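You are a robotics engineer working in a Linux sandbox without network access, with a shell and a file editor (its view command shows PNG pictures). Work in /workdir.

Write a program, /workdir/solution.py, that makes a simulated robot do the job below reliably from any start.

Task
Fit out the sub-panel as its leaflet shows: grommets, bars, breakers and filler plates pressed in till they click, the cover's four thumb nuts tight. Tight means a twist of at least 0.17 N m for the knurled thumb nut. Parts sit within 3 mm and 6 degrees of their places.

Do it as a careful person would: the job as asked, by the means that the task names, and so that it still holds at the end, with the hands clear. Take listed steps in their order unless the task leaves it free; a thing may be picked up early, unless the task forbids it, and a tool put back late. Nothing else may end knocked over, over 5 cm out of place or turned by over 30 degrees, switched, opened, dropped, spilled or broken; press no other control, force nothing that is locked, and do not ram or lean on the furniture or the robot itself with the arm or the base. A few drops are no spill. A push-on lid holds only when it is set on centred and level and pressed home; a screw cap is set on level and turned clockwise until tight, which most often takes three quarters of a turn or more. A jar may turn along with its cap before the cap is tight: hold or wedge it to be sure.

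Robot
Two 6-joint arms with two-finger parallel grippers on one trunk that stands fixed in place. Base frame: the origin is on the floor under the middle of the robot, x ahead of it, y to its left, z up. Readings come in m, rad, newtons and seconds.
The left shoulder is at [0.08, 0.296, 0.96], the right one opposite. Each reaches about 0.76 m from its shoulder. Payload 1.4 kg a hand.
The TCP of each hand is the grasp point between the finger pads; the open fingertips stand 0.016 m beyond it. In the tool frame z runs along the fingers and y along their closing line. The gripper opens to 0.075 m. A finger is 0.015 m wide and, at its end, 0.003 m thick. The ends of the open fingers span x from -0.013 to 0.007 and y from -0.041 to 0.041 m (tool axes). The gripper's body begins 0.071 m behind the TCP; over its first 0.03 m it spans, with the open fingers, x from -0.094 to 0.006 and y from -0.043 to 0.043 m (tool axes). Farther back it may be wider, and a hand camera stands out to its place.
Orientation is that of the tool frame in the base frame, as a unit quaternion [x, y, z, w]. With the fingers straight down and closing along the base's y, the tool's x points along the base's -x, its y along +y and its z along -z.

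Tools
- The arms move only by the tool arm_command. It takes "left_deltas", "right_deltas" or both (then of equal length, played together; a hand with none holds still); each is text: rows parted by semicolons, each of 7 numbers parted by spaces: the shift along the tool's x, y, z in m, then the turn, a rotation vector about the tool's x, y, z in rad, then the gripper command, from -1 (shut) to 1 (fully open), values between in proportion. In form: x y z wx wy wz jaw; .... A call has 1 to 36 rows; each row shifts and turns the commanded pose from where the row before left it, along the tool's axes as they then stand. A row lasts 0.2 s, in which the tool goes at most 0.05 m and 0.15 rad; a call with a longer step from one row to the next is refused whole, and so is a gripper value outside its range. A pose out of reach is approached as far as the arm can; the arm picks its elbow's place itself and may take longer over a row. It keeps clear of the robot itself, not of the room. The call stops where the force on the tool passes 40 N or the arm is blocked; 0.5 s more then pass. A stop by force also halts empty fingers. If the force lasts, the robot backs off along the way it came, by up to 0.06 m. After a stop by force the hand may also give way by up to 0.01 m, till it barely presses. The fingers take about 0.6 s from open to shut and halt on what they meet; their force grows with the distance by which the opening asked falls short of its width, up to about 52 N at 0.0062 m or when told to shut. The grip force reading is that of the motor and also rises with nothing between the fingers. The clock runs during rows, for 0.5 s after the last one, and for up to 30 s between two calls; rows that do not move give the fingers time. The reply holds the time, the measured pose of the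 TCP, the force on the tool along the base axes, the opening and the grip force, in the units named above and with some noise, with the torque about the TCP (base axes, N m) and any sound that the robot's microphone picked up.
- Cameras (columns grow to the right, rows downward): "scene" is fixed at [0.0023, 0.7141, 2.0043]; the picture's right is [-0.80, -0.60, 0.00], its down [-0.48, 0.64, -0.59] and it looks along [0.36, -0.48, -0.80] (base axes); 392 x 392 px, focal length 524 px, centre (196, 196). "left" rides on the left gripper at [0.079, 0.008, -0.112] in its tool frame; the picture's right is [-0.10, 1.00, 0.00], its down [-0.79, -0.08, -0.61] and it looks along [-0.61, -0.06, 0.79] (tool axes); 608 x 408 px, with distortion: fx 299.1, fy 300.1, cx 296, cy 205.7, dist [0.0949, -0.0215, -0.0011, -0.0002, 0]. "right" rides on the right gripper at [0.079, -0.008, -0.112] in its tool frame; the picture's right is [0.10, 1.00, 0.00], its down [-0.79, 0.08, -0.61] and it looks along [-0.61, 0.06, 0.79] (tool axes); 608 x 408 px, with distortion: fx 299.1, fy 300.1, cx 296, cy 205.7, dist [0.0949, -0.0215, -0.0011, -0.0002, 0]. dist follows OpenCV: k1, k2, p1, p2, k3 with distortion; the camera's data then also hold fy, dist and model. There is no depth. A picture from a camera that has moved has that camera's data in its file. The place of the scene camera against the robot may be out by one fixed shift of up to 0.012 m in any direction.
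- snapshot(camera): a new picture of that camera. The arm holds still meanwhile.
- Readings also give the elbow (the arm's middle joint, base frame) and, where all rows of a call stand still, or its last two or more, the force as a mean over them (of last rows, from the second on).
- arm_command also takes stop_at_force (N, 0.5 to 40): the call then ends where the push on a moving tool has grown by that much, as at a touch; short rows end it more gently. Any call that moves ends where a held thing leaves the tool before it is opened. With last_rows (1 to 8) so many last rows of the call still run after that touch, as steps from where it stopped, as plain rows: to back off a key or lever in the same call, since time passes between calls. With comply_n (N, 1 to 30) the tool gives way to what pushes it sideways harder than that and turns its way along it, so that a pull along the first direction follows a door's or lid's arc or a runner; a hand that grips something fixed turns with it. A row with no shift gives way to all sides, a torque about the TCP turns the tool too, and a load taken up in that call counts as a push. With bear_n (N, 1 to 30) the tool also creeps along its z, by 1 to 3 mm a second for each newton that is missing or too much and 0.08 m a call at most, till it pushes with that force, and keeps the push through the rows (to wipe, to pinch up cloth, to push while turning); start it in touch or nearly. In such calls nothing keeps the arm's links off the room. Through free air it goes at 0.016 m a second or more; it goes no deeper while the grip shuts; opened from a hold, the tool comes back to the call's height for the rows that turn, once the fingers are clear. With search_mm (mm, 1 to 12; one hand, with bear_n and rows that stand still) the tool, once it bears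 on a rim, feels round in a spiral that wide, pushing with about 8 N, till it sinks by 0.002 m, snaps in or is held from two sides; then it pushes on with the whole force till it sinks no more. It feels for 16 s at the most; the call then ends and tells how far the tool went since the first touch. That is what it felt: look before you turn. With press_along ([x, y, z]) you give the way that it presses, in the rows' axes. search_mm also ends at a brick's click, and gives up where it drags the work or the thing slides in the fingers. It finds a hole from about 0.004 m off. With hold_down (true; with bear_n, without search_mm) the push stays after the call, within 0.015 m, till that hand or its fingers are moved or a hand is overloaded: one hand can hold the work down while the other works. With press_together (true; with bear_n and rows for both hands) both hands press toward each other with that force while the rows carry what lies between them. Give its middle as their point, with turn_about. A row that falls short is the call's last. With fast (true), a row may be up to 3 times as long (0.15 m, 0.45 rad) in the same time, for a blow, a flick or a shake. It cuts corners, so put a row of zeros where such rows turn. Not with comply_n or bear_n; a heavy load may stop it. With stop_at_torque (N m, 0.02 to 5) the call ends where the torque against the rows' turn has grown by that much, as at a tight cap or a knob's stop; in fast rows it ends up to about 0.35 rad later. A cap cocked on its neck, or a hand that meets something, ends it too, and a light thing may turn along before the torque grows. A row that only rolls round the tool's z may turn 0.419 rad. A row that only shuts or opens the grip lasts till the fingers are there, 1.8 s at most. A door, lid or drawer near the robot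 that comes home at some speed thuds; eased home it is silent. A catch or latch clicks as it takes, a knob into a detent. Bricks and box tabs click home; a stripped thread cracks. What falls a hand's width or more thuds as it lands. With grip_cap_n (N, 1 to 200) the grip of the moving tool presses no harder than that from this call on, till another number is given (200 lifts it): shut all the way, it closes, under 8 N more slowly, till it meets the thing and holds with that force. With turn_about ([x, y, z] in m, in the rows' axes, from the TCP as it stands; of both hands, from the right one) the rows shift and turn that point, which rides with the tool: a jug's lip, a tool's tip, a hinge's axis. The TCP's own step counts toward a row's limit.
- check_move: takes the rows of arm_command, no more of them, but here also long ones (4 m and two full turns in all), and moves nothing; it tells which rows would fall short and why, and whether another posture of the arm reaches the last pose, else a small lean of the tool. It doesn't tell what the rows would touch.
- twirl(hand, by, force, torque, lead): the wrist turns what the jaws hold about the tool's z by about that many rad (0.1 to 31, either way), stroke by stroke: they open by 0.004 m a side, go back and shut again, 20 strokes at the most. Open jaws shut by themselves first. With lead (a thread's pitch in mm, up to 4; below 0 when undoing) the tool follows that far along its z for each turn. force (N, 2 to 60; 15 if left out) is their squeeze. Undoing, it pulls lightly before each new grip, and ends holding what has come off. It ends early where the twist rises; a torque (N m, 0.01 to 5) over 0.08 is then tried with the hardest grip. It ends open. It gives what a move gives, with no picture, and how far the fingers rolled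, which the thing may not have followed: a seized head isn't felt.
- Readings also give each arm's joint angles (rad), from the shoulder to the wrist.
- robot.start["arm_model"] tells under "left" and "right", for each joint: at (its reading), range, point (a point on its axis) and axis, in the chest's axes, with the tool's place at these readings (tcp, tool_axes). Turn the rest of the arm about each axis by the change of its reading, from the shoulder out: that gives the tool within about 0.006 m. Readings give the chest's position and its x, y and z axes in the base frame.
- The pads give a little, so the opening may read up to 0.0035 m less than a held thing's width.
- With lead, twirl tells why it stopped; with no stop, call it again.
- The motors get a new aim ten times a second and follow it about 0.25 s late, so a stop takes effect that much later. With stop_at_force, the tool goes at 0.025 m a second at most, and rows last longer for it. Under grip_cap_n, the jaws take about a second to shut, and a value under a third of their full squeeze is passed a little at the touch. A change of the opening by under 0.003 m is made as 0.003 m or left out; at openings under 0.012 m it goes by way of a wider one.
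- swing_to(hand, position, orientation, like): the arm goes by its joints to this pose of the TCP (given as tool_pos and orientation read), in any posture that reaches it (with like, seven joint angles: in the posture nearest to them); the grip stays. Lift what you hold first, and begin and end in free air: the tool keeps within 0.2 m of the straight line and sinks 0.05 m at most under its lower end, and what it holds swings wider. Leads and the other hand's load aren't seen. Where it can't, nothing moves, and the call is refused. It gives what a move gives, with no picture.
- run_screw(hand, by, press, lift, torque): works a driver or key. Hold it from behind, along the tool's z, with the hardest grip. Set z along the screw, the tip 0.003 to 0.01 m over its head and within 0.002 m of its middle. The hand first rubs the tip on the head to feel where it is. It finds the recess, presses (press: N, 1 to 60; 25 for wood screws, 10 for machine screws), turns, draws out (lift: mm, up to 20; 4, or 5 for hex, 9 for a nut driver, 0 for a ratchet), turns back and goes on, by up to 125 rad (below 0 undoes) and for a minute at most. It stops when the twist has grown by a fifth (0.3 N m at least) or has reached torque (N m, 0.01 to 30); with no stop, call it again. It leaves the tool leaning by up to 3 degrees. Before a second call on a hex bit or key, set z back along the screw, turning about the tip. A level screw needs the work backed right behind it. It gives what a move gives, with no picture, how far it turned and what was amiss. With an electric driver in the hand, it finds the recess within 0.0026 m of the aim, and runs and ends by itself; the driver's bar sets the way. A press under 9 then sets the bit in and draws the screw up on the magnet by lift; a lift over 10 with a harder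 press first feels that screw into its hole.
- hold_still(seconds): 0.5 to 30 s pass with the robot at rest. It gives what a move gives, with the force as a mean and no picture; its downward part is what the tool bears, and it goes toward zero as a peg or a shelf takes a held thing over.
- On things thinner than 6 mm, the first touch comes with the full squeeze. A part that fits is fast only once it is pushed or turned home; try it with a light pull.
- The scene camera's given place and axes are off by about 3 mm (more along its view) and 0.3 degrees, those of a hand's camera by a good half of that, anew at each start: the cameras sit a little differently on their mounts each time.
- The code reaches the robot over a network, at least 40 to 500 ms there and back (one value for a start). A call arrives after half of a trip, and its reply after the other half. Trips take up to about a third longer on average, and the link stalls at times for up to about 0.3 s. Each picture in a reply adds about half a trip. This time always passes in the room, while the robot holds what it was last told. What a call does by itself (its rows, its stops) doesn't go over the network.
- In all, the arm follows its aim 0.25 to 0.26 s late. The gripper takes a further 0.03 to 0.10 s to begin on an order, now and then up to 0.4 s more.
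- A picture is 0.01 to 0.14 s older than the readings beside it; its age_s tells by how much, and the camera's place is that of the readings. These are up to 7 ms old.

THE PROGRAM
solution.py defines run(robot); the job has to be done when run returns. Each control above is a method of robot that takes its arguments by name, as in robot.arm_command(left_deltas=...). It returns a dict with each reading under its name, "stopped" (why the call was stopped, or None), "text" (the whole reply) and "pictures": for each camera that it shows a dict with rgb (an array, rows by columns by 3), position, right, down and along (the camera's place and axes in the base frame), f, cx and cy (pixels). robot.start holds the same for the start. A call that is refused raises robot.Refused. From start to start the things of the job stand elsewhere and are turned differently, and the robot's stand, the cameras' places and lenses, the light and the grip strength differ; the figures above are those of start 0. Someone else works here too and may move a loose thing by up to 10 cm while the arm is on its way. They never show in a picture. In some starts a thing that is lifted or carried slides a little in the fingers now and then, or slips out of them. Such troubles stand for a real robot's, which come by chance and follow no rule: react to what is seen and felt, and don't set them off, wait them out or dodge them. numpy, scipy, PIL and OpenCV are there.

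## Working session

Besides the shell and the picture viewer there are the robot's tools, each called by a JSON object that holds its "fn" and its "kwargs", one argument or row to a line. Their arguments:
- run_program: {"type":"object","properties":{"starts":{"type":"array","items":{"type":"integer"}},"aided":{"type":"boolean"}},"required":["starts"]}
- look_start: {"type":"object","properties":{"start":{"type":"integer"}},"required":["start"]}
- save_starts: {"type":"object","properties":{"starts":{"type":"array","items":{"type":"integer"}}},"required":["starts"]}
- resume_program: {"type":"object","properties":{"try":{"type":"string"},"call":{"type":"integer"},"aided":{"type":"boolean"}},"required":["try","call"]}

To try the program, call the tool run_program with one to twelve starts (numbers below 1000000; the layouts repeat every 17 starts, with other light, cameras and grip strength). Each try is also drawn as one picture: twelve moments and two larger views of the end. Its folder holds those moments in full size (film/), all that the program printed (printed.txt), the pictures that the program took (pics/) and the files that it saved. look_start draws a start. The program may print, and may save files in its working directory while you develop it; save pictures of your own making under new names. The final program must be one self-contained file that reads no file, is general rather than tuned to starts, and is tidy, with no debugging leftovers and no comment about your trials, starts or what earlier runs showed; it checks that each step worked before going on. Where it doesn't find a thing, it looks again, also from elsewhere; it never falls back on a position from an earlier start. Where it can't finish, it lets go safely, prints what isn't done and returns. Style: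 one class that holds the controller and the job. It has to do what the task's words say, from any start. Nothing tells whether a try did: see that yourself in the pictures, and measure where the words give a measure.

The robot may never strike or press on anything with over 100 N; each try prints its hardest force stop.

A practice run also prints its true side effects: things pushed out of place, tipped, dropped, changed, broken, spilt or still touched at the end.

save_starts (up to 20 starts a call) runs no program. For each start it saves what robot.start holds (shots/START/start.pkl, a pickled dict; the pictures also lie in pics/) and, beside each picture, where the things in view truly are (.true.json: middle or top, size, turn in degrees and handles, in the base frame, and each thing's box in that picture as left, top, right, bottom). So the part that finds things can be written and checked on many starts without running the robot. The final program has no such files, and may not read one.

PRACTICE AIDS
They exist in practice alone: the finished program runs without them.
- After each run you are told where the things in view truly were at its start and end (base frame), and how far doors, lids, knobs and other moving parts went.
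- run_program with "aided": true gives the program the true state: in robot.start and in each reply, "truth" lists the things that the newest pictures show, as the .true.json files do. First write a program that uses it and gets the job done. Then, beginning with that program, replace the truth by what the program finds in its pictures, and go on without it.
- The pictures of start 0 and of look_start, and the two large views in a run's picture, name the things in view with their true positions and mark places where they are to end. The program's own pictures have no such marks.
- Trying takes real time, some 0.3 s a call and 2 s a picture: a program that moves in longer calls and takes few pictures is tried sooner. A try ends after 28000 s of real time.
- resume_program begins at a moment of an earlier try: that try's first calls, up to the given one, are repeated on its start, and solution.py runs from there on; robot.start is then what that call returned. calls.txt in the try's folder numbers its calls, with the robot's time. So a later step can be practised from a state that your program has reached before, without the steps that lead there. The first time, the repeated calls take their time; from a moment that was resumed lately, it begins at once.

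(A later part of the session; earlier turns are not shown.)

```bash
cd /workdir; cat src/c_models.py src/d_parts.py
```

```text
# ---------------------------------------------------------------- the things of the job

TABLE_Z = 0.74
PANEL_HEIGHT = 21.8
PITCH, SLOT_Y, SLOT_Z = 26.2, 17.9, 10.1
HOLES = [(-75, 81), (0, 81), (75, 81)]
SEAT_X, SEAT_Y = 65, -64.1
STUDS = [(-147.2, -87.3), (147.2, 87.3), (147.2, -87.3), (-147.2, 87.3)]
RIM = 61.6


def ridge(axis, at, width, span, **options):
    """A rib or rail of the slots, at a place along an axis."""
    pts = [(at + s * half, t, z) for s in (-1, 1) for t in span for half, z in ((width / 2, SLOT_Z), (width / 2, 14.5), (0.9, 15.9))]
    return solid('black', np.array(pts)[:, [axis, 1 - axis, Z]], step=6, **options)


def panel_shape():
    """x runs to the right, y to the back, z up from the panel's floor."""
    solids = [box('steel', 330, 210, (-3.2, 0), step=8), box('board', 360, 236, (-PANEL_HEIGHT, -3.2), step=8),
              box('black', 271.2, (-22.4, 58.4), (0, SLOT_Z), step=5)]
    for s, paint in ((-1, 'white'), (1, 'green')):
        solids += [box('steel', (s * 162.4, s * 165), 210, (0, RIM), step=6), box('steel', 330, (s * 102.4, s * 105), (0, RIM), step=6),
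                   ridge(Y, SLOT_Y + s * 36.6, 6.2, (-133, 133)),
                   box(paint, (s * SEAT_X - 50, s * SEAT_X + 50), (SEAT_Y - 12.9, SEAT_Y + 12.9), (0, 7.6), top=0.9, step=4)]
    for x, y in STUDS:
        solids += [box('steel', np.sign(x) * np.array([132, 165]), np.sign(y) * np.array([72, 105]), (RIM - 2.4, RIM), step=3),
                   rod('metal', (x, y), 5, (RIM, RIM + 18.2), sides=12)]
    solids += [rod('hole', at, 21.6, (0, 0.1), sides=24) for at in HOLES]
    solids += [ridge(X, k * PITCH, 5.4, (SLOT_Y - 36, SLOT_Y + 36), edges=abs(k) == 5) for k in range(-5, 6)]
    for x in np.arange(-4.5, 5) * PITCH:
        solids.append(box('copper', (x - 6.2, x + 6.2), (24.7, 47.2), (SLOT_Z, SLOT_Z + 0.1), step=3))
    return shape(solids)


def finger_solids(side):
    """One finger in the tool's frame, with its pad on y = 0; rows are x, z and its inner and outer y."""
    pieces = [[(-5.7, 15, 0, 2.2), (6.6, 15, 0, 2.2), (7.9, -14, 0, 6.6), (-27, -14, 0, 6.6)],
              [(7.9, -14, 0, 6.6), (-27, -14, 0, 6.6), (8, -55, 2.9, 23.5), (-50, -55, 0, 23.5), (-46, -35, 0, 14)],
              [(8.5, -55, 2, 24), (-76, -46, 0, 24), (-60, -42, 0, 21), (9, -68, 2, 24), (-97, -68, 0, 24), (-97, -60, 0, 24)],
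              [(-5.7, 15, 0, 2.2), (-27, -14, 0, 6.6), (-32.6, -14, 0, 7.5), (-46, -35, 0, 14), (-52, -35, 0, 14)]]
    return [solid('hand', [(x, side * y, z) for x, z, *ys in rows for y in ys], step=2, edges=i < 2)
            for i, rows in enumerate(pieces)]


PANEL = panel_shape()
FINGERS = {side: shape(finger_solids(side)) for side in (-1, 1)}
PALM = shape([box('hand', (-94, 9), 92, (-101, -57), edges=False), rod('hand', (-44, 0), 58, (-165, -101), edges=False)])
TABLE = shape([box('wood', 2000, 2000, (-20, 0), edges=False)])
TRUNK = shape([box('hand', (-200, 161), 810, (793, 858)), box('hand', (-200, 110), 810, (0, 880)),
               *(rod('hand', (60, y), 146, (800, 1020), sides=8) for y in (-300, 300))])
BACKDROP = shape([box('board', 1200, (205, 500), (-20, 300), edges=False)])
CLUTTER = shape([box('board', 1200, (-250, 205), (-20, 60), edges=False)])
PANEL_DOTS = speckles(PANEL, 1600)
PANEL_DOTS = PANEL_DOTS[(PANEL_DOTS[:, 5] > 0.5) | (PANEL_DOTS[:, 4] < -0.5)]

# The hand as an obstacle and as points to keep clear; the farther from the fingertips, the more room a point needs.
CAMERA = put(about(Y, -0.657), grid((-14, 14), (-23, 23), (-14, 14))) + (88, 0, -124)
WRIST = shape([box('hand', (-95, 8), 89, (-101, -68)), PALM.solids[1], box('hand', (-80, -8), 80, (-200, -150)),
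               solid('hand', CAMERA), box('hand', (-20, 85), 30, (-146, -120))])
BULK = shape([box('hand', (-112, 24), 130, (-245, -50), edges=False)])
LIMBS = {1: shape([box('hand', 84, 84, (-42, 300), edges=False)]),
         2: shape([box('hand', (-92, 36), 76, (-36, 70), edges=False), box('hand', (-92, -24), 72, (70, 275), edges=False)]),
         3: shape([box('hand', 70, 76, (-35, 75), edges=False)])}
LIMB_POINTS = {2: np.array([(-0.058, 0, z) for z in (0.02, 0.08, 0.14, 0.2, 0.26)]), 3: np.array([(0, 0, 0), (0, 0, 0.04)])}
PAD = np.array([0, 0, 0.010])
FINGER_POINTS = np.vstack([shell(FINGERS[1].solids[::3], 0.004), shell(FINGERS[1].solids[1:3], 0.012)])
HAND_POINTS = np.vstack([FINGER_POINTS, FINGER_POINTS * (1, -1, 1), shell(WRIST.solids, 0.022), CAMERA / 1000])
HAND_SPREAD = np.outer(np.repeat([0.5, -0.5, 0], [len(FINGER_POINTS)] * 2 + [len(HAND_POINTS) - 2 * len(FINGER_POINTS)]), (0, 1, 0))
FINGER_TIPS, TIPS_SPREAD = (a[HAND_POINTS[:, Z] > -0.015] for a in (HAND_POINTS, HAND_SPREAD))
PAD_POINTS = np.array([(x, 0, z) for z in np.arange(15, -15, -1.5) for x in np.arange(6.6, -5.8 + (z - 15) * 0.73, -1.5)]) / 1000
BULK_POINTS = np.array([(-0.044, 0, z) for z in (-0.11, -0.165, -0.2)])
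HAND_DOUBT = 0.035 * np.maximum(norm(HAND_POINTS - PAD) - 0.015, 0)


def hand_shapes(width, T=np.eye(4), body=WRIST):
    gap = (width if width > 0.001 else -0.0015) / 2
    return [(FINGERS[side], T @ frame((0, side * gap, 0))) for side in (-1, 1)] + [(body, T)]


def hand_room(things, tools, widths):
    """The room between a list of (shape, pose) and the hand, at each of its poses and openings."""
    widths, room = np.broadcast_to(widths, len(tools)), np.zeros(len(tools))
    for some in np.array_split(np.arange(len(tools)), len(tools) // 120 + 1):
        pts = put(tools[some], HAND_POINTS + np.multiply.outer(widths[some], HAND_SPREAD))
        room[some] = (gaps(things, pts, 0.028) - HAND_DOUBT).min(-1)
    return room


def breaker_shape(paint, poles):
    more = PITCH * (poles - 1)
    toggle = [(x * (9.2 + more / 2 - a), y * (5.2 - b) - 2.5, z) for x, y in grid((-1, 1), (-1, 1))
              for a, b, z in ((0, 0.9, 65), (0.9, 0, 65), (0, 0.9, 74.1), (0.9, 0, 74.1), (0.9, 0.9, 75))]
    solids = [box('black', 24.5 + more, 74, (8.5, 50)), box('black', 24.5 + more, 45.8, (50, 65)),
              solid(paint, toggle, step=2), box(paint, 24 + more, (8.5, 21.3), (65, 65.1), step=2)]
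    for x in (np.arange(poles) - (poles - 1) / 2) * PITCH:
        solids += [box('black', (x - 9.95, x + 9.95), 67.2, (0, 8.5), foot=2),
                   rod('brass', (x, -30.7), 8.7, (50, 51.3), sides=12),
                   box('metal', (x - 5.75, x + 5.75), (-37.2, -37), (29.6, 42.3))]
    return shape(solids)


def bar_shape(paint):
    solids = [box(paint, 90, 16, (0, 10), step=2), box('metal', 85.6, 11, (10, 21.7), step=2)]
    for x in (np.arange(8) - 3.5) * 10.5:
        solids += [rod('black', (x, 15.8), 4.8, (-5.6, 5.6), Y, 8), rod('metal', (x, 0), 6, (21.7, 22), sides=8, edges=False)]
    return shape(solids)


def grommet_shape():
    return shape([rod('white', (0, 0), (17.8, 20.7), (0, 1.6), sides=24), rod('white', (0, 0), 20.7, (1.6, 9), sides=24),
                  rod('white', (0, 0), 27, (9, 21), sides=32), rod('black', (0, 0), 13.2, (21, 21.1))])


def nut_shape():
    return shape([rod('metal', (0, 0), 14.2, (0, 5)), rod('metal', (0, 0), 24, (5, 15), sides=32),
                  rod('black', (0, 0), 5.8, (15, 15.1))])


def filler_shape():
    return shape([box('black', 24.4, 47.8, (0, 7.5), foot=1.7, step=2), box('black', 25, 54, (7.5, 9), step=2),
                  box('black', 11.2, 28.8, (9, 19), top=0.8, step=2)])


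def cover_shape():
    sheet, print_ = (0, 1.5), (1.5, 1.6)
    solids = [box('steel', x, y, sheet, step=5) for x, y in ((330, (-105, -7.1)), (330, (42.5, 105)),
                                                             ((-165, -132.1), (-7.1, 42.5)), ((132.1, 165), (-7.1, 42.5)))]
    solids += [box('black', 68.3, (-36.7, -22.5), (1.5, 22), top=1.8), box('yellow', 149.5, (66.8, 82), print_, step=4),
               box('white', 201.2, (-90.3, -53.9), print_, step=4)]
    return shape(solids + [rod('wood', at, 8.2, print_, sides=12) for at in STUDS])


def lit(dots, pose):
    """The dots that can show when a part rests thus; the shaded sides of light things tell little."""
    up = dots[:, 3:6] @ pose[Z, :3]
    weight = np.where((up > 0.5) | ~np.isin(dots[:, 6], [PAINT['white'], PAINT['metal']]), 1, 0.3)
    return np.c_[dots[:, :7], dots[:, 7] * weight][up > -0.5]


def kind(name, model, count, turns, ways, falls):
    """turns: how many yaws look alike (0: all); ways, falls: turns in degrees to how it is laid out and how it may land."""
    corners = np.vstack([s.pts for s in model.solids])
    middle = (model.low + model.high) / 2
    radius = norm((corners - middle)[:, :2]).max()
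    dots, few = speckles(model, 60 + 5000 * radius), speckles(model, 1600 * radius)
    poses = [frame(turn=np.radians([*turn, 0])) @ frame(-middle) for turn in [(0, 0)] + ways + falls]
    rests = [NS(pose=lifted(T, -put(T, corners)[:, Z].min()), dots=lit(dots, T), few=lit(few, T), odds=1 if i <= len(ways) else 0.85,
                key=lit(dots[np.isin(dots[:, 6], COLOURS)][::4], T), turns=turns if i <= len(ways) or T[Z, Z] < -0.99 else 1)
             for i, T in enumerate(poses)]
    return NS(name=name, model=model, count=count, turns=turns, rests=rests[:1 + len(ways)], landings=rests, middle=middle,
              radius=radius, few=few, skin=shell(model.solids, radius / 7), step=max(0.007, radius / 10))


ON_SIDES, ON_EDGES, UPSIDE_DOWN = [(0, 90), (0, -90)], [(90, 0), (-90, 0)], [(180, 0)]
KINDS = {k.name: k for k in (
    kind('cover', cover_shape(), 1, 1, [], []),
    kind('30 A breaker', breaker_shape('green', 2), 1, 1, ON_SIDES, ON_EDGES + [(133, 0), (-133, 0), (-154, 0)]),
    kind('20 A breaker', breaker_shape('red', 1), 3, 1, ON_SIDES, ON_EDGES),
    kind('15 A breaker', breaker_shape('blue', 1), 3, 1, ON_SIDES, ON_EDGES),
    kind('neutral bar', bar_shape('white'), 1, 2, ON_EDGES, UPSIDE_DOWN),
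    kind('ground bar', bar_shape('green'), 1, 2, ON_EDGES, UPSIDE_DOWN),
    kind('filler plate', filler_shape(), 2, 2, [], UPSIDE_DOWN + [(0, 90), (0, 125)]),
    kind('grommet', grommet_shape(), 3, 0, [], UPSIDE_DOWN + [(90, 0)]),
    kind('thumb nut', nut_shape(), 4, 0, [], UPSIDE_DOWN + [(90, 0)]))}
FAMILIES = [[kind for name, kind in KINDS.items() if name.endswith(ends)]
            for ends in ('cover', 'breaker', ('bar', 'plate'), ('grommet', 'nut'))]


def sites_of(name):
    """Boxes whose faces the pads can take, each with its closing axis. A part is seated only by the first."""
    if name.endswith('breaker'):
        more = PITCH * name.startswith('30')
        toggle = 18.4 + more, (-7.7, 2.7), (65, 75)
        return [(X, *toggle), (Y, *toggle), (Y, 24.5 + more, 45.8, (50, 65)), (X, 24.5 + more, 74, (8.5, 50)),
                *((Z, 19.9 + more, span, (0, top)) for span, top in (((23, 33), 50), ((-33, -23), 50), ((6, 22), 65), ((-22, -9), 65)))]
    if name.endswith('bar'):
        return [(Y, span, 11, (10, 21.7)) for span in (14, (20, 40))] + [(Z, span, 11, (0, 22)) for span in (16, (22, 42))]
    return {'cover': [(Y, span, (-36.7, -22.5), (1.5, 22)) for span in (18, (14, 33), (-33, -14))],
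            'filler plate': [(X, 11.2, 14, (9, 19)), (X, 25, 30, (0, 9)), (Y, 16, 54, (0, 9)), (Z, 25, (17, 27), (0, 9))],
            'grommet': [(Y, 4, 27, (9, 21))], 'thumb nut': [(Y, 4, 24, (5, 15))]}[name]


@lru_cache
def grips_of(name, every=False):
    """For each site and each way to come at it, the tool's pose on the part that holds best, or every one that holds."""
    kind, rows = KINDS[name], []
    part = [(kind.model, np.eye(4))]
    for i, (axis, *spans) in enumerate(sites_of(name)):
        site = box('hand', *spans, edges=False)
        middle, half = (site.low + site.high) / 2, (site.high - site.low) / 2
        width, plane = 2 * half[axis], np.arange(3) != axis
        shifts = grid(*[np.linspace(-1, 1, 9) * (half[k] + 0.003) if k != axis else [0] for k in range(3)])
        closing = {X: about(Z, QUARTER), Y: np.eye(4), Z: about(X, QUARTER)}[axis]
        for angle, flip in grid(np.radians(np.arange(0, 360, 6 if i in (0, 1, 2) else 12)), (0, np.pi) if kind.turns == 1 or i else (0,)):
            tools = frame(middle + shifts) @ closing @ about(Y, angle) @ about(Z, flip) @ frame(-PAD)
            pads, way = put(tools, PAD_POINTS) - middle, tools[0, :3, Z]
            touch = (np.abs(pads) < half + 3e-4)[..., plane].all(-1)
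            hold = np.sqrt(np.minimum(touch.sum(1) / (60 if kind.turns else 10), 1)) - 12 * norm(shifts)
            low, high = (kind.model.low, kind.model.high) if i else (site.low, site.high)
            beyond = (pads + middle > high - 0.0015) & (way > 0.4) | (pads + middle < low + 0.0015) & (way < -0.4)
            hold[beyond[..., plane if i else [Z]].any((1, 2))] = 0
            able = np.flatnonzero(hold > 0.3)
            room = gaps(part, put(tools[able], FINGER_TIPS + (width + 0.008) * TIPS_SPREAD)).min(-1)
            hold = np.minimum(hold[able] + 0.15, 1) * np.interp(room, (0.0013, 0.0035), (0.7, 1), left=0) + 0.01 * hold[able]
            for k in np.flatnonzero(hold > 0.3)[::2] if every else np.argsort(-hold)[:int(hold.any())]:
                if hold[k] > 0.1 and gaps(part, put(tools[able[k]], HAND_POINTS + (width + 0.01) * HAND_SPREAD)).min() > 0.0013:
                    rows.append((tools[able[k]], width, 0.0, hold[k], i == 0 and way[Z] < -0.45, 100 * i + 10 * flip + angle))
    return NS(**dict(zip(('tool', 'width', 'extra', 'worth', 'seats', 'way'), map(np.array, zip(*rows)))))


def subset(grips, which):
    return NS(**{key: np.asarray(value)[which] for key, value in vars(grips).items()})


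def spins(kind):
    """The turns that leave a part looking the same."""
    return about(Z, np.linspace(0, 2 * np.pi, kind.turns or 36, endpoint=False))


# A bar serves as a stick when it is held by its +x end; in the stick's frame, as in the tool's, z runs to the tip.
STICK = about(Y, QUARTER)


def pushing_poses(points, height):
    """Poses at which the tip of a thing with these points pushes along x at the origin, and how well its front suits."""
    yaw, pitch, roll = np.radians(grid(np.arange(0, 360, 90), np.arange(-60, 61, 10), np.arange(-60, 61, 5))).T
    poses = np.concatenate([about(Z, yaw + np.radians(more)) @ about(X, roll) @ about(Y, np.pi + pitch) for more in (0, -7, 7)])
    P = put(poses, points[points[:, Z] > points[:, Z].max() - 0.031])
    above = P[..., Z] - P[..., Z].min(1, keepdims=True)
    lead, foot = (np.where(above < band, P[..., X], -9) for band in (height - 0.006, 0.003))
    front = lead > lead.max(1, keepdims=True) - 0.0015
    left, right = np.where(front, P[..., Y], -9).max(1), np.where(front, P[..., Y], 9).min(1)
    able = (left - right > 0.007) & (lead.max(1) - foot.max(1) < 0.005)
    shifts = [np.c_[-lead.max(1), (left - right - 0.007) * side / 2 - (left + right) / 2, 0.0065 - P[..., Z].min(1)] for side in (0, -0.7, 0.7)]
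    suits = np.outer((1, 0.6, 0.6), np.minimum(left - right, 0.018)[able] / 0.018)
    return np.concatenate([(frame(shift) @ poses)[able] for shift in shifts]), suits.ravel()


def task(name, place, *at):
    return NS(kind=KINDS[name], place=place, seat=frame(np.array(at) / 1000))


def slot(number):
    return (number - 5.5) * PITCH, SLOT_Y


LEAFLET = [*(task('grommet', f'hole {i + 1}', *at, -8.7) for i, at in enumerate(HOLES)),
           task('neutral bar', 'the white seat', -SEAT_X, SEAT_Y, 2.5), task('ground bar', 'the green seat', SEAT_X, SEAT_Y, 2.5),
           task('30 A breaker', 'slots 1 and 2', *slot(1.5), SLOT_Z),
           *(task('20 A breaker', f'slot {n}', *slot(n), SLOT_Z) for n in (3, 5, 6)),
           *(task('15 A breaker', f'slot {n}', *slot(n), SLOT_Z) for n in (4, 7, 8)),
           task('cover', 'the studs', 0, 0, RIM),
           *(task('thumb nut', f'stud {i + 1}', *at, RIM + 1.5) for i, at in enumerate(STUDS)),
           *(task('filler plate', f'slot {n}', *slot(n), RIM - 6) for n in (9, 10))]


def overlap(a, b):
    """Whether two parts would take up the same room."""
    near = norm(a.pose[:3, 3] - b.pose[:3, 3]) < 2 * (a.kind.radius + b.kind.radius)
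    return near and any((gaps([(other.kind.model, other.pose)], put(one.pose, one.kind.few[:, :3])) < 0.001).mean() > 0.2
                        for one, other in ((a, b), (b, a)))
```

```bash
cd /workdir; cat src/e_job.py src/f_motion.py
```

```text
# ---------------------------------------------------------------- the controller and the job

# An arm's reading errors: its base (shift, turn), its joints' zeros, its camera's mount (shift, turn).
ERROR_MEAN = np.r_[0, 0, 0, 0, -0.016, 0, 0, 0.01, 0.015, -0.017, np.zeros(8)]
ERROR_SPREAD = np.r_[[0.002] * 3, 0.006, 0.008, 0.003, 0.015, 0.012, 0.015, 0.05, 0.04, 0.04, [0.002] * 3, [0.004] * 3]
BACKLASH = 0.0022
SPRINGS = np.array([80, 80, 80, 10, 10, 10])
STICTION = np.array([3.3, 13.5, 4.5, 5, 5.5, 4]) / 1000
FLEX = 0.075
TIGHT = 0.26
SWAY = 3.5
FULL_OPENING = 0.075
SURVEY = [(0, 0.16, 1.0, 0), (0, 0.3, 1.02, 10), (5, 0.36, 1.04, 25), (-20, 0.34, 1.04, 25), (-22, 0.2, 1.0, 3)]
NUDGES = 0.0013 * np.array([(0, 0), (1, 0), (-1, 0), (0, 1), (0, -1), (2, 1), (-2, -1), (-2, 1), (2, -1)])
ATTITUDES = Rotation.random(700, random_state=0).as_rotvec()


class Setback(Exception):
    """A step did not go as planned."""


class NoWay(Setback):
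    """No part is known that could be brought to its seat."""


class NoRoom(Setback):
    """No clear way leads to a posture; the arm has not moved."""


class Job:
    def __init__(self, robot):
        self.robot, self.reading = robot, robot.start
        self.hands = [self.new_hand(name, side) for name, side in (('left', 1), ('right', -1))]
        self.panel, self.sightings, self.parts, self.bounds, self.area, self.meetings = None, [], [], [], None, None
        self.clicked, self.random, self.mishaps, self.lost = False, np.random.default_rng(0), 0, None
        self.doubts, self.failures = [], []

    # ------------------------------------------------------------ readings and calibration

    def new_hand(self, name, side):
        arm = arm_geometry(self.reading['arm_model'][name], np.array([0, 0, 0.96]))
        hand = NS(name=name, side=side, arm=arm, errors=ERROR_MEAN.copy(), play=0.0, q=None, jaw=1.0, held=None,
                  grip=None, astray=False, bias=np.zeros(6), strain=np.zeros(6), mount_fits=[])
        self.read(hand)
        hand.aim = hand.q.copy()
        hand.mount = inv(forward(arm, hand.q)) @ develop(self.reading['pictures'][name]).read
        return hand

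    def read(self, hand):
        """The joints' readings are coarse: sharpen them with the reading of the tool's pose."""
        r, arm = {key[len(hand.name) + 1:]: v for key, v in self.reading.items() if key.startswith(hand.name)}, hand.arm
        q = (np.array(r['joint angles'])[JOINTS] - arm.zero) * arm.sign
        back = inv(forward(arm, q))
        weight = 1 / np.repeat([1.2e-4, 1e-3], 3)
        J = twist(back @ forward(arm, q + 1e-4 * np.eye(6))).T * 1e4 * weight[:, None]
        miss = twist(back @ frame(r['tool_pos'], Rotation.from_quat(r['orientation']).as_rotvec())) * weight
        q += np.linalg.solve(J.T @ J + np.eye(6) / 4e-4 ** 2, J.T @ miss)
        if hand.q is not None:
            hand.play = np.clip(hand.play + hand.q[0] - q[0], -BACKLASH, BACKLASH)
        hand.q, hand.width, hand.force, hand.moment = q, r['width'], np.array(r['force']), np.array(r['moment'])

    @staticmethod
    def base_of(hand, errors):
        return hand.arm.shifts[0] @ untwist(errors[:6]) @ inv(hand.arm.shifts[0])

    def tool(self, hand, q=None, play=None, errors=None):
        """Where the tool truly is at these readings."""
        q, errors = hand.q - hand.strain if q is None else q, hand.errors if errors is None else errors
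        play = np.multiply.outer(hand.play if play is None else play, np.eye(6)[0])
        return self.base_of(hand, errors) @ forward(hand.arm, q + errors[6:12] + sag(hand.arm, q) + play)

    def joints(self, hand, T):
        """The readings at which the tool truly is at T."""
        q = inverse(hand.arm, inv(self.base_of(hand, hand.errors)) @ T)
        return q - hand.errors[6:12] - sag(hand.arm, q)

    def other(self, hand):
        return self.hands[hand is self.hands[0]]

    @staticmethod
    def limbs(hand, q=None):
        frames = link_frames(hand.arm, hand.q if q is None else q)
        return [(model, frames[joint]) for joint, model in LIMBS.items()]

    def arm_shapes(self, hand, q=None):
        return self.limbs(hand, q) + hand_shapes(hand.width, self.tool(hand, q))

    def camera_mount(self, hand, errors=None):
        return hand.mount @ untwist((hand.errors if errors is None else errors)[12:])

    def view_of(self, hand, picture):
        view = develop(picture)
        view.hand, view.play, view.width = hand, hand.play, hand.width
        view.q = inverse(hand.arm, view.read @ inv(hand.mount)) - hand.strain
        back = inv(self.locate(view).pose)
        robot = [(model, back @ T) for model, T in self.limbs(hand) + self.arm_shapes(self.other(hand)) + [(TRUNK, np.eye(4))]]
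        robot += hand_shapes(hand.width, inv(self.camera_mount(hand)), PALM)
        hit = cast([(TABLE, back @ frame((0, 0, TABLE_Z)))] + robot, rays_at(view, coarse_pixels(view)))
        blocked = (hit.thing > 0).reshape(-1, len(range(0, view.size[0], COARSE))).astype(np.uint8)
        view.whole = view.valid
        view.valid = view.whole & (cv2.dilate(cv2.resize(blocked, view.size), np.ones((9, 9))) == 0)
        return view

    def locate(self, view):
        view.pose = self.tool(view.hand, view.q, view.play) @ self.camera_mount(view.hand)
        return view

    def sight_panel(self, view, found):
        """Keep a fit of the panel for the calibration; a little is allowed for what the arm's model lacks."""
        loose = np.linalg.inv(found.info + stiffness(1, 1)) + np.linalg.inv(stiffness(4e-4, 0.0015))
        self.sightings.append(NS(hand=view.hand, q=view.q, play=view.play, back=inv(found.T),
                                 root=np.linalg.cholesky(np.linalg.inv(loose)).T))

    def calibrate(self):
        """Fit the panel's place and both arms' reading errors to all sightings of the panel."""
        stacks = [[np.array([getattr(s, key) for s in self.sightings if s.hand is hand])
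                   for key in ('q', 'play', 'back', 'root')] for hand in self.hands]

        def place(x):
            return frame((x[0], x[1], TABLE_Z + PANEL_HEIGHT / 1000), (0, 0, x[2]))

        def misses(x):
            errors = x[3:].reshape(2, -1)
            out = [((errors - ERROR_MEAN) / ERROR_SPREAD).ravel()]
            for hand, e, (q, play, back, root) in zip(self.hands, errors, stacks):
                out += [m.root @ twist(m.back @ inv(self.camera_mount(hand, e))) for m in hand.mount_fits]
                if len(q):
                    seen = inv(self.tool(hand, q, play, e) @ self.camera_mount(hand, e)) @ place(x)
                    out.append(np.einsum('nij,nj->ni', root, twist(back @ seen)).ravel())
            return np.concatenate(out)

        start = np.r_[twist(self.panel)[[0, 1, 5]], self.hands[0].errors, self.hands[1].errors]
        x = settle_fit(misses, start, len(start) - 3)
        self.panel = place(x)
        self.hands[0].errors, self.hands[1].errors = x[3:].reshape(2, -1)
        self.misses = misses(x)  #dbg

    def fit_mount(self, view):
        """The open fingers in a picture tell how the camera sits on the hand."""
        hand = view.hand
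        pair = shape([solid('hand', put(T, s.pts) * 1000, step=2)
                      for model, T in hand_shapes(view.width)[:2] for s in model.solids[:2]])
        lower = NS(**{**vars(view), 'valid': view.whole & (np.arange(view.size[1]) < view.centre[1] + 90)[:, None]})
        found = fit(lower, pair, inv(hand.mount), prior=stiffness(0.02, 0.004), reaches=(5, 3, 2))
        if found and found.score > 0.4:
            loose = np.linalg.inv(found.info + stiffness(0.02, 0.004)) + np.linalg.inv(stiffness(4e-4, 0.002))
            hand.mount_fits.append(NS(back=inv(found.T), root=np.linalg.cholesky(np.linalg.inv(loose)).T))

    # ------------------------------------------------------------ finding the panel

    def spot_panel(self, view):
        """Search one view for the panel, by its colours and then by its edges."""
        view.suits = rate_paints(view)
        explain(view, [(TABLE, frame((0, 0, TABLE_Z)))])
        trials = grid(np.arange(0.25, 0.76, 0.025), np.arange(-0.4, 0.41, 0.025), np.radians(np.arange(-150, -29, 12)))
        poses = flat_poses(trials, TABLE_Z + PANEL_HEIGHT / 1000)
        gain, area = np.hstack([gains(view, PANEL_DOTS, some) for some in np.array_split(poses, 50)])
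        if area[gain.argmax()] < 15000:
            return None
        T = inv(view.pose) @ poses[gain.argmax()]
        for span, count, blur in (((0.045, 0.045, 0.21), (17, 17, 11), 2.5), ((0.008, 0.008, 0.04), (7, 7, 7), 1.5)):
            poses = T @ flat_poses(grid(*[np.linspace(-1, 1, n) for n in count]) * span, 0)
            T = poses[edge_gains(view, outline(view, PANEL, T), poses, blur).argmax()]
        view.coarse, view.best = T, (gain.max(), area[gain.argmax()])  #dbg
        found = fit(view, PANEL, T, reaches=(10, 8, 6, 4, 3, 2, 1.5))
        return found if found and found.score > 0.45 and found.count > 400 else None

    # ------------------------------------------------------------ moving

    def hear(self, reply):
        self.reading = reply
        self.clicked |= 'snap' in reply.get('heard', '')
        for hand in self.hands:
            self.read(hand)
        odd = {k: v for k, v in self.reading.items() if not k.startswith(('left_', 'right_', 'chest', 'left joints', 'right joints', 'stops so')) and k not in ('time', 'text', 'pictures', 'truth') and v}  #dbg
        if odd: log('   reply:', odd.get('stopped', '')[:70], odd.get('heard', ''), [k for k in odd if not k.startswith(('stopped', 'heard'))] or '')  #dbg

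    def command(self, hand, rows, **options):
        text = ';'.join(' '.join(f'{v:.6f}' for v in (*row, hand.jaw)) for row in rows)
        self.hear(self.robot.arm_command(**{hand.name + '_deltas': text}, **options))
        short = [text for key, text in self.reading.items() if 'out of reach' in key]
        if self.reading['stopped'] or short:
            for each in self.hands if self.reading['stopped'] else [hand]:
                each.aim, each.astray, each.strain = each.q + each.bias, True, np.zeros(6)
            raise Setback(self.reading['stopped'] or short[0])

    def send(self, hand, aims, **options):
        """Command a list of postures, one a row unless that is too long a step."""
        aims = np.vstack([hand.aim, np.clip(aims, *(hand.arm.limits + (0.02, -0.02)).T)])
        while (rows := self.rows(hand, aims, 0.048, 0.146)).max() > 1:
            aims = np.vstack([aims[0], *(np.linspace(a, b, 2 + int(n))[1:] for a, b, n in zip(aims, aims[1:], rows))])
        for i in range(1, len(aims), 36):
            poses = forward(hand.arm, np.vstack([hand.aim, aims[i:i + 36]]))
            self.command(hand, twist(inv(poses[:-1]) @ poses[1:]), **options)
            hand.aim = aims[i:i + 36][-1]
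            self.check_hold(hand)

    @staticmethod
    def rows(hand, postures, shift, turn):
        """How many rows of this size it takes from each posture to the next."""
        poses = forward(hand.arm, postures)
        moves = twist(inv(poses[:-1]) @ poses[1:])
        return np.maximum(norm(moves[:, :3]) / shift, norm(moves[:, 3:]) / turn)

    def glide(self, hand, postures, step=0.04, **options):
        """Aim through these postures, easing in and out; after a long way, give the links time to catch up."""
        knots = np.vstack([hand.aim, postures])
        fine = np.vstack([np.linspace(a, b, 12, endpoint=False) for a, b in zip(knots, knots[1:])] + [knots[-1]])
        swing = np.abs(np.diff(fine[:, :3], axis=0)).max(1)
        rows = np.r_[0, np.cumsum(np.maximum(self.rows(hand, fine, step, min(0.13, 5 * step)), swing / 0.11) + 1e-9)]
        count = int(np.ceil(rows[-1])) + (2 if rows[-1] > 1 else 0)
        pace = np.minimum(np.minimum(np.arange(count), np.arange(count)[::-1]) + 0.7, 2.2)
        times = np.cumsum(np.r_[pace, np.zeros(min(5, int(swing.sum() / 0.1)))]) / pace.sum() * rows[-1]
        self.send(hand, np.array([np.interp(times, rows, column) for column in fine.T]).T, **options)

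    def set_jaw(self, hand, width, **options):
        hand.jaw = float(np.clip(2 * width / FULL_OPENING - 1, -1, 1))
        self.send(hand, [hand.aim], **options)

    def snapshot(self, hand):
        return self.view_of(hand, self.robot.snapshot(camera=hand.name)['pictures'][hand.name])

    def rates(self, hand, q, point=(0, 0, 0)):
        """Shift of a point of the tool, and its turn, per turn of each joint (base axes)."""
        F = link_frames(hand.arm, q)
        axes = np.array([F[j][:3, AXES[j]] for j in range(6)])
        return np.c_[np.cross(axes, put(F[6], point) - np.array([T[:3, 3] for T in F[:6]])), axes].T

    def friction(self, hand, q):
        """How far each joint's aim has to lead before it moves."""
        return STICTION * (1, 2 * norm(forward(hand.arm, q)[:2, 3] - hand.arm.links[0, :2]), 1, 1, 1, 1)

    def move(self, hand, postures, step=0.04, free=True, **options):
        """Bring the readings along these postures, allowing for the joints' friction; in free air, learn their sag."""
        knots = np.vstack([hand.q - hand.strain, postures])
        way, friction = np.tanh(np.diff(knots, axis=0) / 0.0015), self.friction(hand, knots[-1])
        hand.strain = np.zeros(6)
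        self.glide(hand, knots + hand.bias + friction * np.vstack([way[:1], way]), step, **options)
        if free:
            lag = hand.aim - hand.q
            hand.bias += 0.5 * (lag - friction * way[-1] - hand.bias) * (np.abs(knots[-1] - knots[-2]) > 0.0015)
            hand.bias = hand.bias.clip(lag - friction - 0.004, lag + friction + 0.004).clip(-0.035, 0.035)

    def slide(self, hand, T, step=0.012, free=True):
        """Take the tool to T in a straight line."""
        here = self.tool(hand)
        way = twist(inv(here) @ T)
        shares = np.linspace(0, 1, 2 + int(norm(way[:3]) / 0.02 + norm(way[3:]) / 0.1))[1:, None]
        self.move(hand, self.joints(hand, here @ untwist(shares * way)), step, free)

    def miss(self, hand, T, point=PAD):
        return put(self.tool(hand), point) - put(T, point)

    def correct(self, hand, T, point, spare=0.002, free=True):
        """One step toward T that leaves small errors of height and turn alone, since chasing them only adds jitter."""
        here, miss = self.tool(hand), self.miss(hand, T, point)
        turn, pivot = twist(T @ inv(here))[3:], put(here, point)
        shift = miss.clip(-spare, spare) * UP - miss
        self.slide(hand, frame(pivot + shift, turn - turn.clip(-0.008, 0.008)) @ frame(-pivot) @ here, 0.006, free)

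    def settle(self, hand, T, within=0.001, point=PAD, tries=8, spare=0.002):
        """Correct till a point of the tool is where it should be; gives how far it stays off."""
        trace = []  #dbg
        for _ in range(tries):
            miss = self.miss(hand, T, point)
            trace.append(f'{norm(miss[:2]) * 1000:.1f}/{miss[Z] * 1000:.0f}')  #dbg
            if norm(miss[:2]) < within and abs(miss[Z]) < spare:
                break
            self.correct(hand, T, point, spare / 2)
        log('   settle', *trace, (self.miss(hand, T, point) * 1000).round(1))  #dbg
        return norm(self.miss(hand, T, point))

    def press(self, hand, T, forces, point):
        """Push with these forces, one a row, at a point of the tool that is kept over its place at T."""
        q = self.joints(hand, lifted(T, self.miss(hand, T, point)[Z]))
        push = forces @ self.rates(hand, q, point)[:3] / SPRINGS
        self.send(hand, q + hand.bias + (1 + FLEX) * push + self.friction(hand, q) * np.tanh(push / 0.004))
        hand.strain = FLEX * push[-1]

    def way_out(self, hand, T):
        """Poses on the roomiest straight way from T: where the hand first comes clear of things, and a little farther."""
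        angles, lengths = np.radians(np.arange(-80, 81, 16)), np.arange(0.005, 0.1, 0.005)
        ways = np.vstack([UP, np.c_[np.sin(angles), 0 * angles, -np.cos(angles)] @ T[:3, :3].T])
        tools = frame(ways[:, None] * lengths[:, None]) @ T
        postures = self.joints(hand, tools.reshape(-1, 4, 4))
        room = self.room_along(hand, postures).clip(max=0.009)
        room = np.minimum(room, (slack(hand.arm, postures) - 0.03) / 3).reshape(len(ways), -1)
        ends = (room >= room.max(1, keepdims=True) - 0.001).argmax(1)
        merit = [np.r_[r[:end + 1], np.full(8, r[end])][:8].mean() + r[:end + 1].min() / 2 - 0.02 * lengths[end] for r, end in zip(room, ends)]
        k = np.argmax(merit + (0.03 if hand.held else 0.0008) * ways[:, Z] - 0.0008 * ways @ T[:3, Z])
        farther = ends[k] + np.cumprod(room[k, ends[k] + 1:ends[k] + 4] > room[k, ends[k]] - 0.002).sum()
        return tools[k, ends[k]], tools[k, farther]

    def raised(self, hand, T, height):
        """The posture at a height over T, or as high as the arm can go there."""
        postures = self.joints(hand, lifted(T, np.linspace(height, 0, 9)))
        return postures[np.minimum(slack(hand.arm, postures), 0.03).argmax()]

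    def withdraw(self, hand):
        if hand.astray:
            self.regain(hand)
        self.slide(hand, self.way_out(hand, self.tool(hand))[1])

    def reach(self, hand, T):
        """Bring the open fingers round a part; False if they do not get there."""
        near, far = self.way_out(hand, T)
        if norm(self.miss(hand, far)) > 0.03:
            self.travel(hand, self.joints(hand, far))
        for _ in range(2):
            self.slide(hand, near)
            if self.settle(hand, near, 0.0015) < 0.004:
                self.slide(hand, T)
                return self.settle(hand, T, 0.0013, tries=4) < 0.005
            self.regain(hand, 0.003)
        return False

    def regain(self, hand, rise=0.0):
        """After a halt the commanded pose is not known exactly: command one outright."""
        T = lifted(forward(hand.arm, hand.q + hand.bias), rise)
        if slack(hand.arm, inverse(hand.arm, T)) < 0.02:
            T = forward(hand.arm, hand.q + 0.1 * (self.home(hand) - hand.q))
        try:
            self.hear(self.robot.swing_to(hand=hand.name, position=T[:3, 3].tolist(), like=self.reading[hand.name + '_joint angles'],
                                          orientation=Rotation.from_matrix(T[:3, :3]).as_quat().tolist()))
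        except self.robot.Refused as refusal:
            log('   regain refused', refusal)  #dbg
            return
        hand.astray = bool(self.reading['stopped'])
        hand.aim = hand.q + hand.bias if hand.astray else inverse(hand.arm, T)
        log('   regain', ((hand.aim - hand.q) * 1000).round(), self.reading['stopped'])  #dbg

    @staticmethod
    def limb_room(hand, postures, things):
        frames = link_frames(hand.arm, postures)
        return gaps(things, np.concatenate([put(frames[j], pts) for j, pts in LIMB_POINTS.items()], -2), 0.07).min(-1) - 0.038

    def arm_room(self, hand, postures, things, widths):
        """The room between an arm and some things. The robot goes by its readings to keep clear of its own trunk."""
        room = np.minimum(hand_room(things, self.tool(hand, postures), widths), self.limb_room(hand, postures, things))
        return np.minimum(room, hand_room([(TRUNK, np.eye(4))], forward(hand.arm, postures + hand.bias), widths) - 0.002)

    def room_along(self, hand, postures):
        """The room that the arm and what it holds have at each posture."""
        tools, things = self.tool(hand, postures), self.obstacles(hand.held) + self.arm_shapes(self.other(hand))
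        room = self.arm_room(hand, postures, things, max(hand.width, (hand.jaw + 1) / 2 * FULL_OPENING))
        if hand.held:
            room = np.minimum(room, gaps(things, put(tools @ inv(hand.grip.tool), hand.held.kind.skin)).min(-1))
        bulk = gaps([(BULK, self.tool(self.other(hand)))], put(tools, BULK_POINTS), 0.1).min(-1) - 0.06
        return np.minimum(room, np.maximum(bulk, bulk / 10 + 0.004))

    def ways(self, hand, start, goal):
        """Lists of postures that lead from a start to a goal, the simplest first."""
        rise, home = np.array([0, -0.12, 0, 0.12, 0, 0]), self.home(hand)
        for via in ([], [np.r_[goal[0], home[1:]]], [home]):
            for a, b in ((0, 0), (1, 1), (2, 1), (1, 2), (2, 2), (3, 3), (4, 4)):
                yield [start + a * rise, *via, goal + b * rise, goal]
        for spread in np.linspace(0.1, 0.5, 40):
            shares = self.random.uniform(0, 0.6, (2, 6))
            yield [*(start, goal) + shares * (home - (start, goal)) + self.random.normal(0, spread / 2, (2, 6)), goal]

    def best_way(self, hand, start, goal):
        """The simplest way that is clear, by how much it is so, and whether it at least touches nothing."""
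        ends, best = np.minimum(self.room_along(hand, np.array([start, goal])), 0.016), NS(margin=-1)
        for count, way in enumerate(self.ways(hand, start, goal)):
            knots = np.vstack([start, np.clip(way, *(hand.arm.limits + (0.03, -0.03)).T)])
            path = between(knots, 0.03)
            need = np.min([0.13 * np.abs(path - q).max(1) + 0.8 * end - 0.001 for q, end in zip((start, goal), ends)], 0).clip(max=0.013)
            room = np.minimum(self.room_along(hand, path), (slack(hand.arm, path) + 0.1) / 5)
            if (room - need).min() > best.margin:
                best = NS(margin=(room - need).min(), postures=knots[1:][norm(np.diff(knots, axis=0)) > 0],
                          clear=bool((room - need.clip(max=0.002)).min() > -0.001))
            if best.margin > -0.0001 * max(0, count - 20):
                break
        log(f'   travel {hand.name} way {count} room {best.margin * 1000:.0f} ends', (ends * 1000).round())  #dbg
        return best

    def escape(self, hand, q):
        """Postures that wind from a tight spot up into the open: a tree of small steps grows where it is roomy, high and new."""
        pads, steps, parents, uses = self.tool(hand, q[None]) @ frame(PAD), np.zeros((1, 6)), np.array([-1]), np.zeros(1)
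        postures, rooms, scale = q[None], self.room_along(hand, q[None]), np.repeat([0.004, 0.03], 3)
        for _ in range(120):
            heights = pads[:, Z, 3] - TABLE_Z
            if ((heights > 0.14) & (rooms > 0.012)).any():
                way = [np.argmax((heights > 0.14) & (rooms > 0.012))]
                while parents[way[0]] >= 0:
                    way.insert(0, parents[way[0]])
                log(f'   escape {len(way)} of {len(pads)} room {rooms[way[1:]].min(initial=1) * 1000:.1f}')  #dbg
                return np.vstack([q, (postures[way[:-1]] + postures[way[1:]]) / 2])
            cells = np.unique(np.round(twist(pads @ inv(pads[0])) / scale / 4), axis=0, return_inverse=True)[1].ravel()
            odds = np.exp(25 * heights + 250 * rooms.clip(max=0.013)) / np.bincount(cells)[cells] / (1 + uses) ** 2
            stems = self.random.choice(len(pads), 150, p=odds / odds.sum())
            np.add.at(uses, stems, 0.2)
            tries = (0.8 * steps[stems] + self.random.normal(0, 0.8, (150, 6))).clip(-2, 2)
            tried = self.joints(hand, pads[stems] @ untwist(tries * scale) @ frame(-PAD))
            room = np.minimum(self.room_along(hand, tried), (slack(hand.arm, tried) - 0.02) / 3)
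            good = room > np.minimum(rooms[stems] - 0.0002, 0.003)
            good &= room > min(rooms[0], 0.003) - 0.0006
            pads, steps, parents, uses, postures, rooms = (np.concatenate([old, new[good]]) for old, new in zip(
                (pads, steps, parents, uses, postures, rooms), (self.tool(hand, tried) @ frame(PAD), tries, stems, 0 * room, tried, room)))
        raise NoRoom('there is no clear way')

    def travel(self, hand, goal):
        """Go to a posture by the simplest way that is clear."""
        if hand.astray:
            self.regain(hand)
        if self.room_along(hand, hand.q[None])[0] < 0.005:
            self.withdraw(hand)
        if self.room_along(hand, goal[None])[0] < -0.002:
            raise NoRoom('there is no room for the hand')
        way = self.best_way(hand, hand.q, goal)
        legs = [(way.postures, 0.04)] * way.clear
        if way.margin < -0.007 or not way.clear:
            with suppress(NoRoom):
                out, back = self.escape(hand, hand.q), self.escape(hand, goal)
                way = self.best_way(hand, out[-1], back[-1])
                legs = [(out[1:], 0.008), (way.postures, 0.04), (back[-2::-1], 0.008)] if way.clear else legs
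        if not legs:
            raise NoRoom('there is no clear way')
        for postures, step in legs:
            if len(postures):
                self.move(hand, postures, step)

    def home(self, hand):
        return self.joints(hand, aimed((0.2, 0.38 * hand.side, 1.0), 0.5 * hand.side, 0))

    def rest(self, hand):
        if np.abs(hand.q - self.home(hand)).max() > 0.1:
            self.travel(hand, self.home(hand))
```

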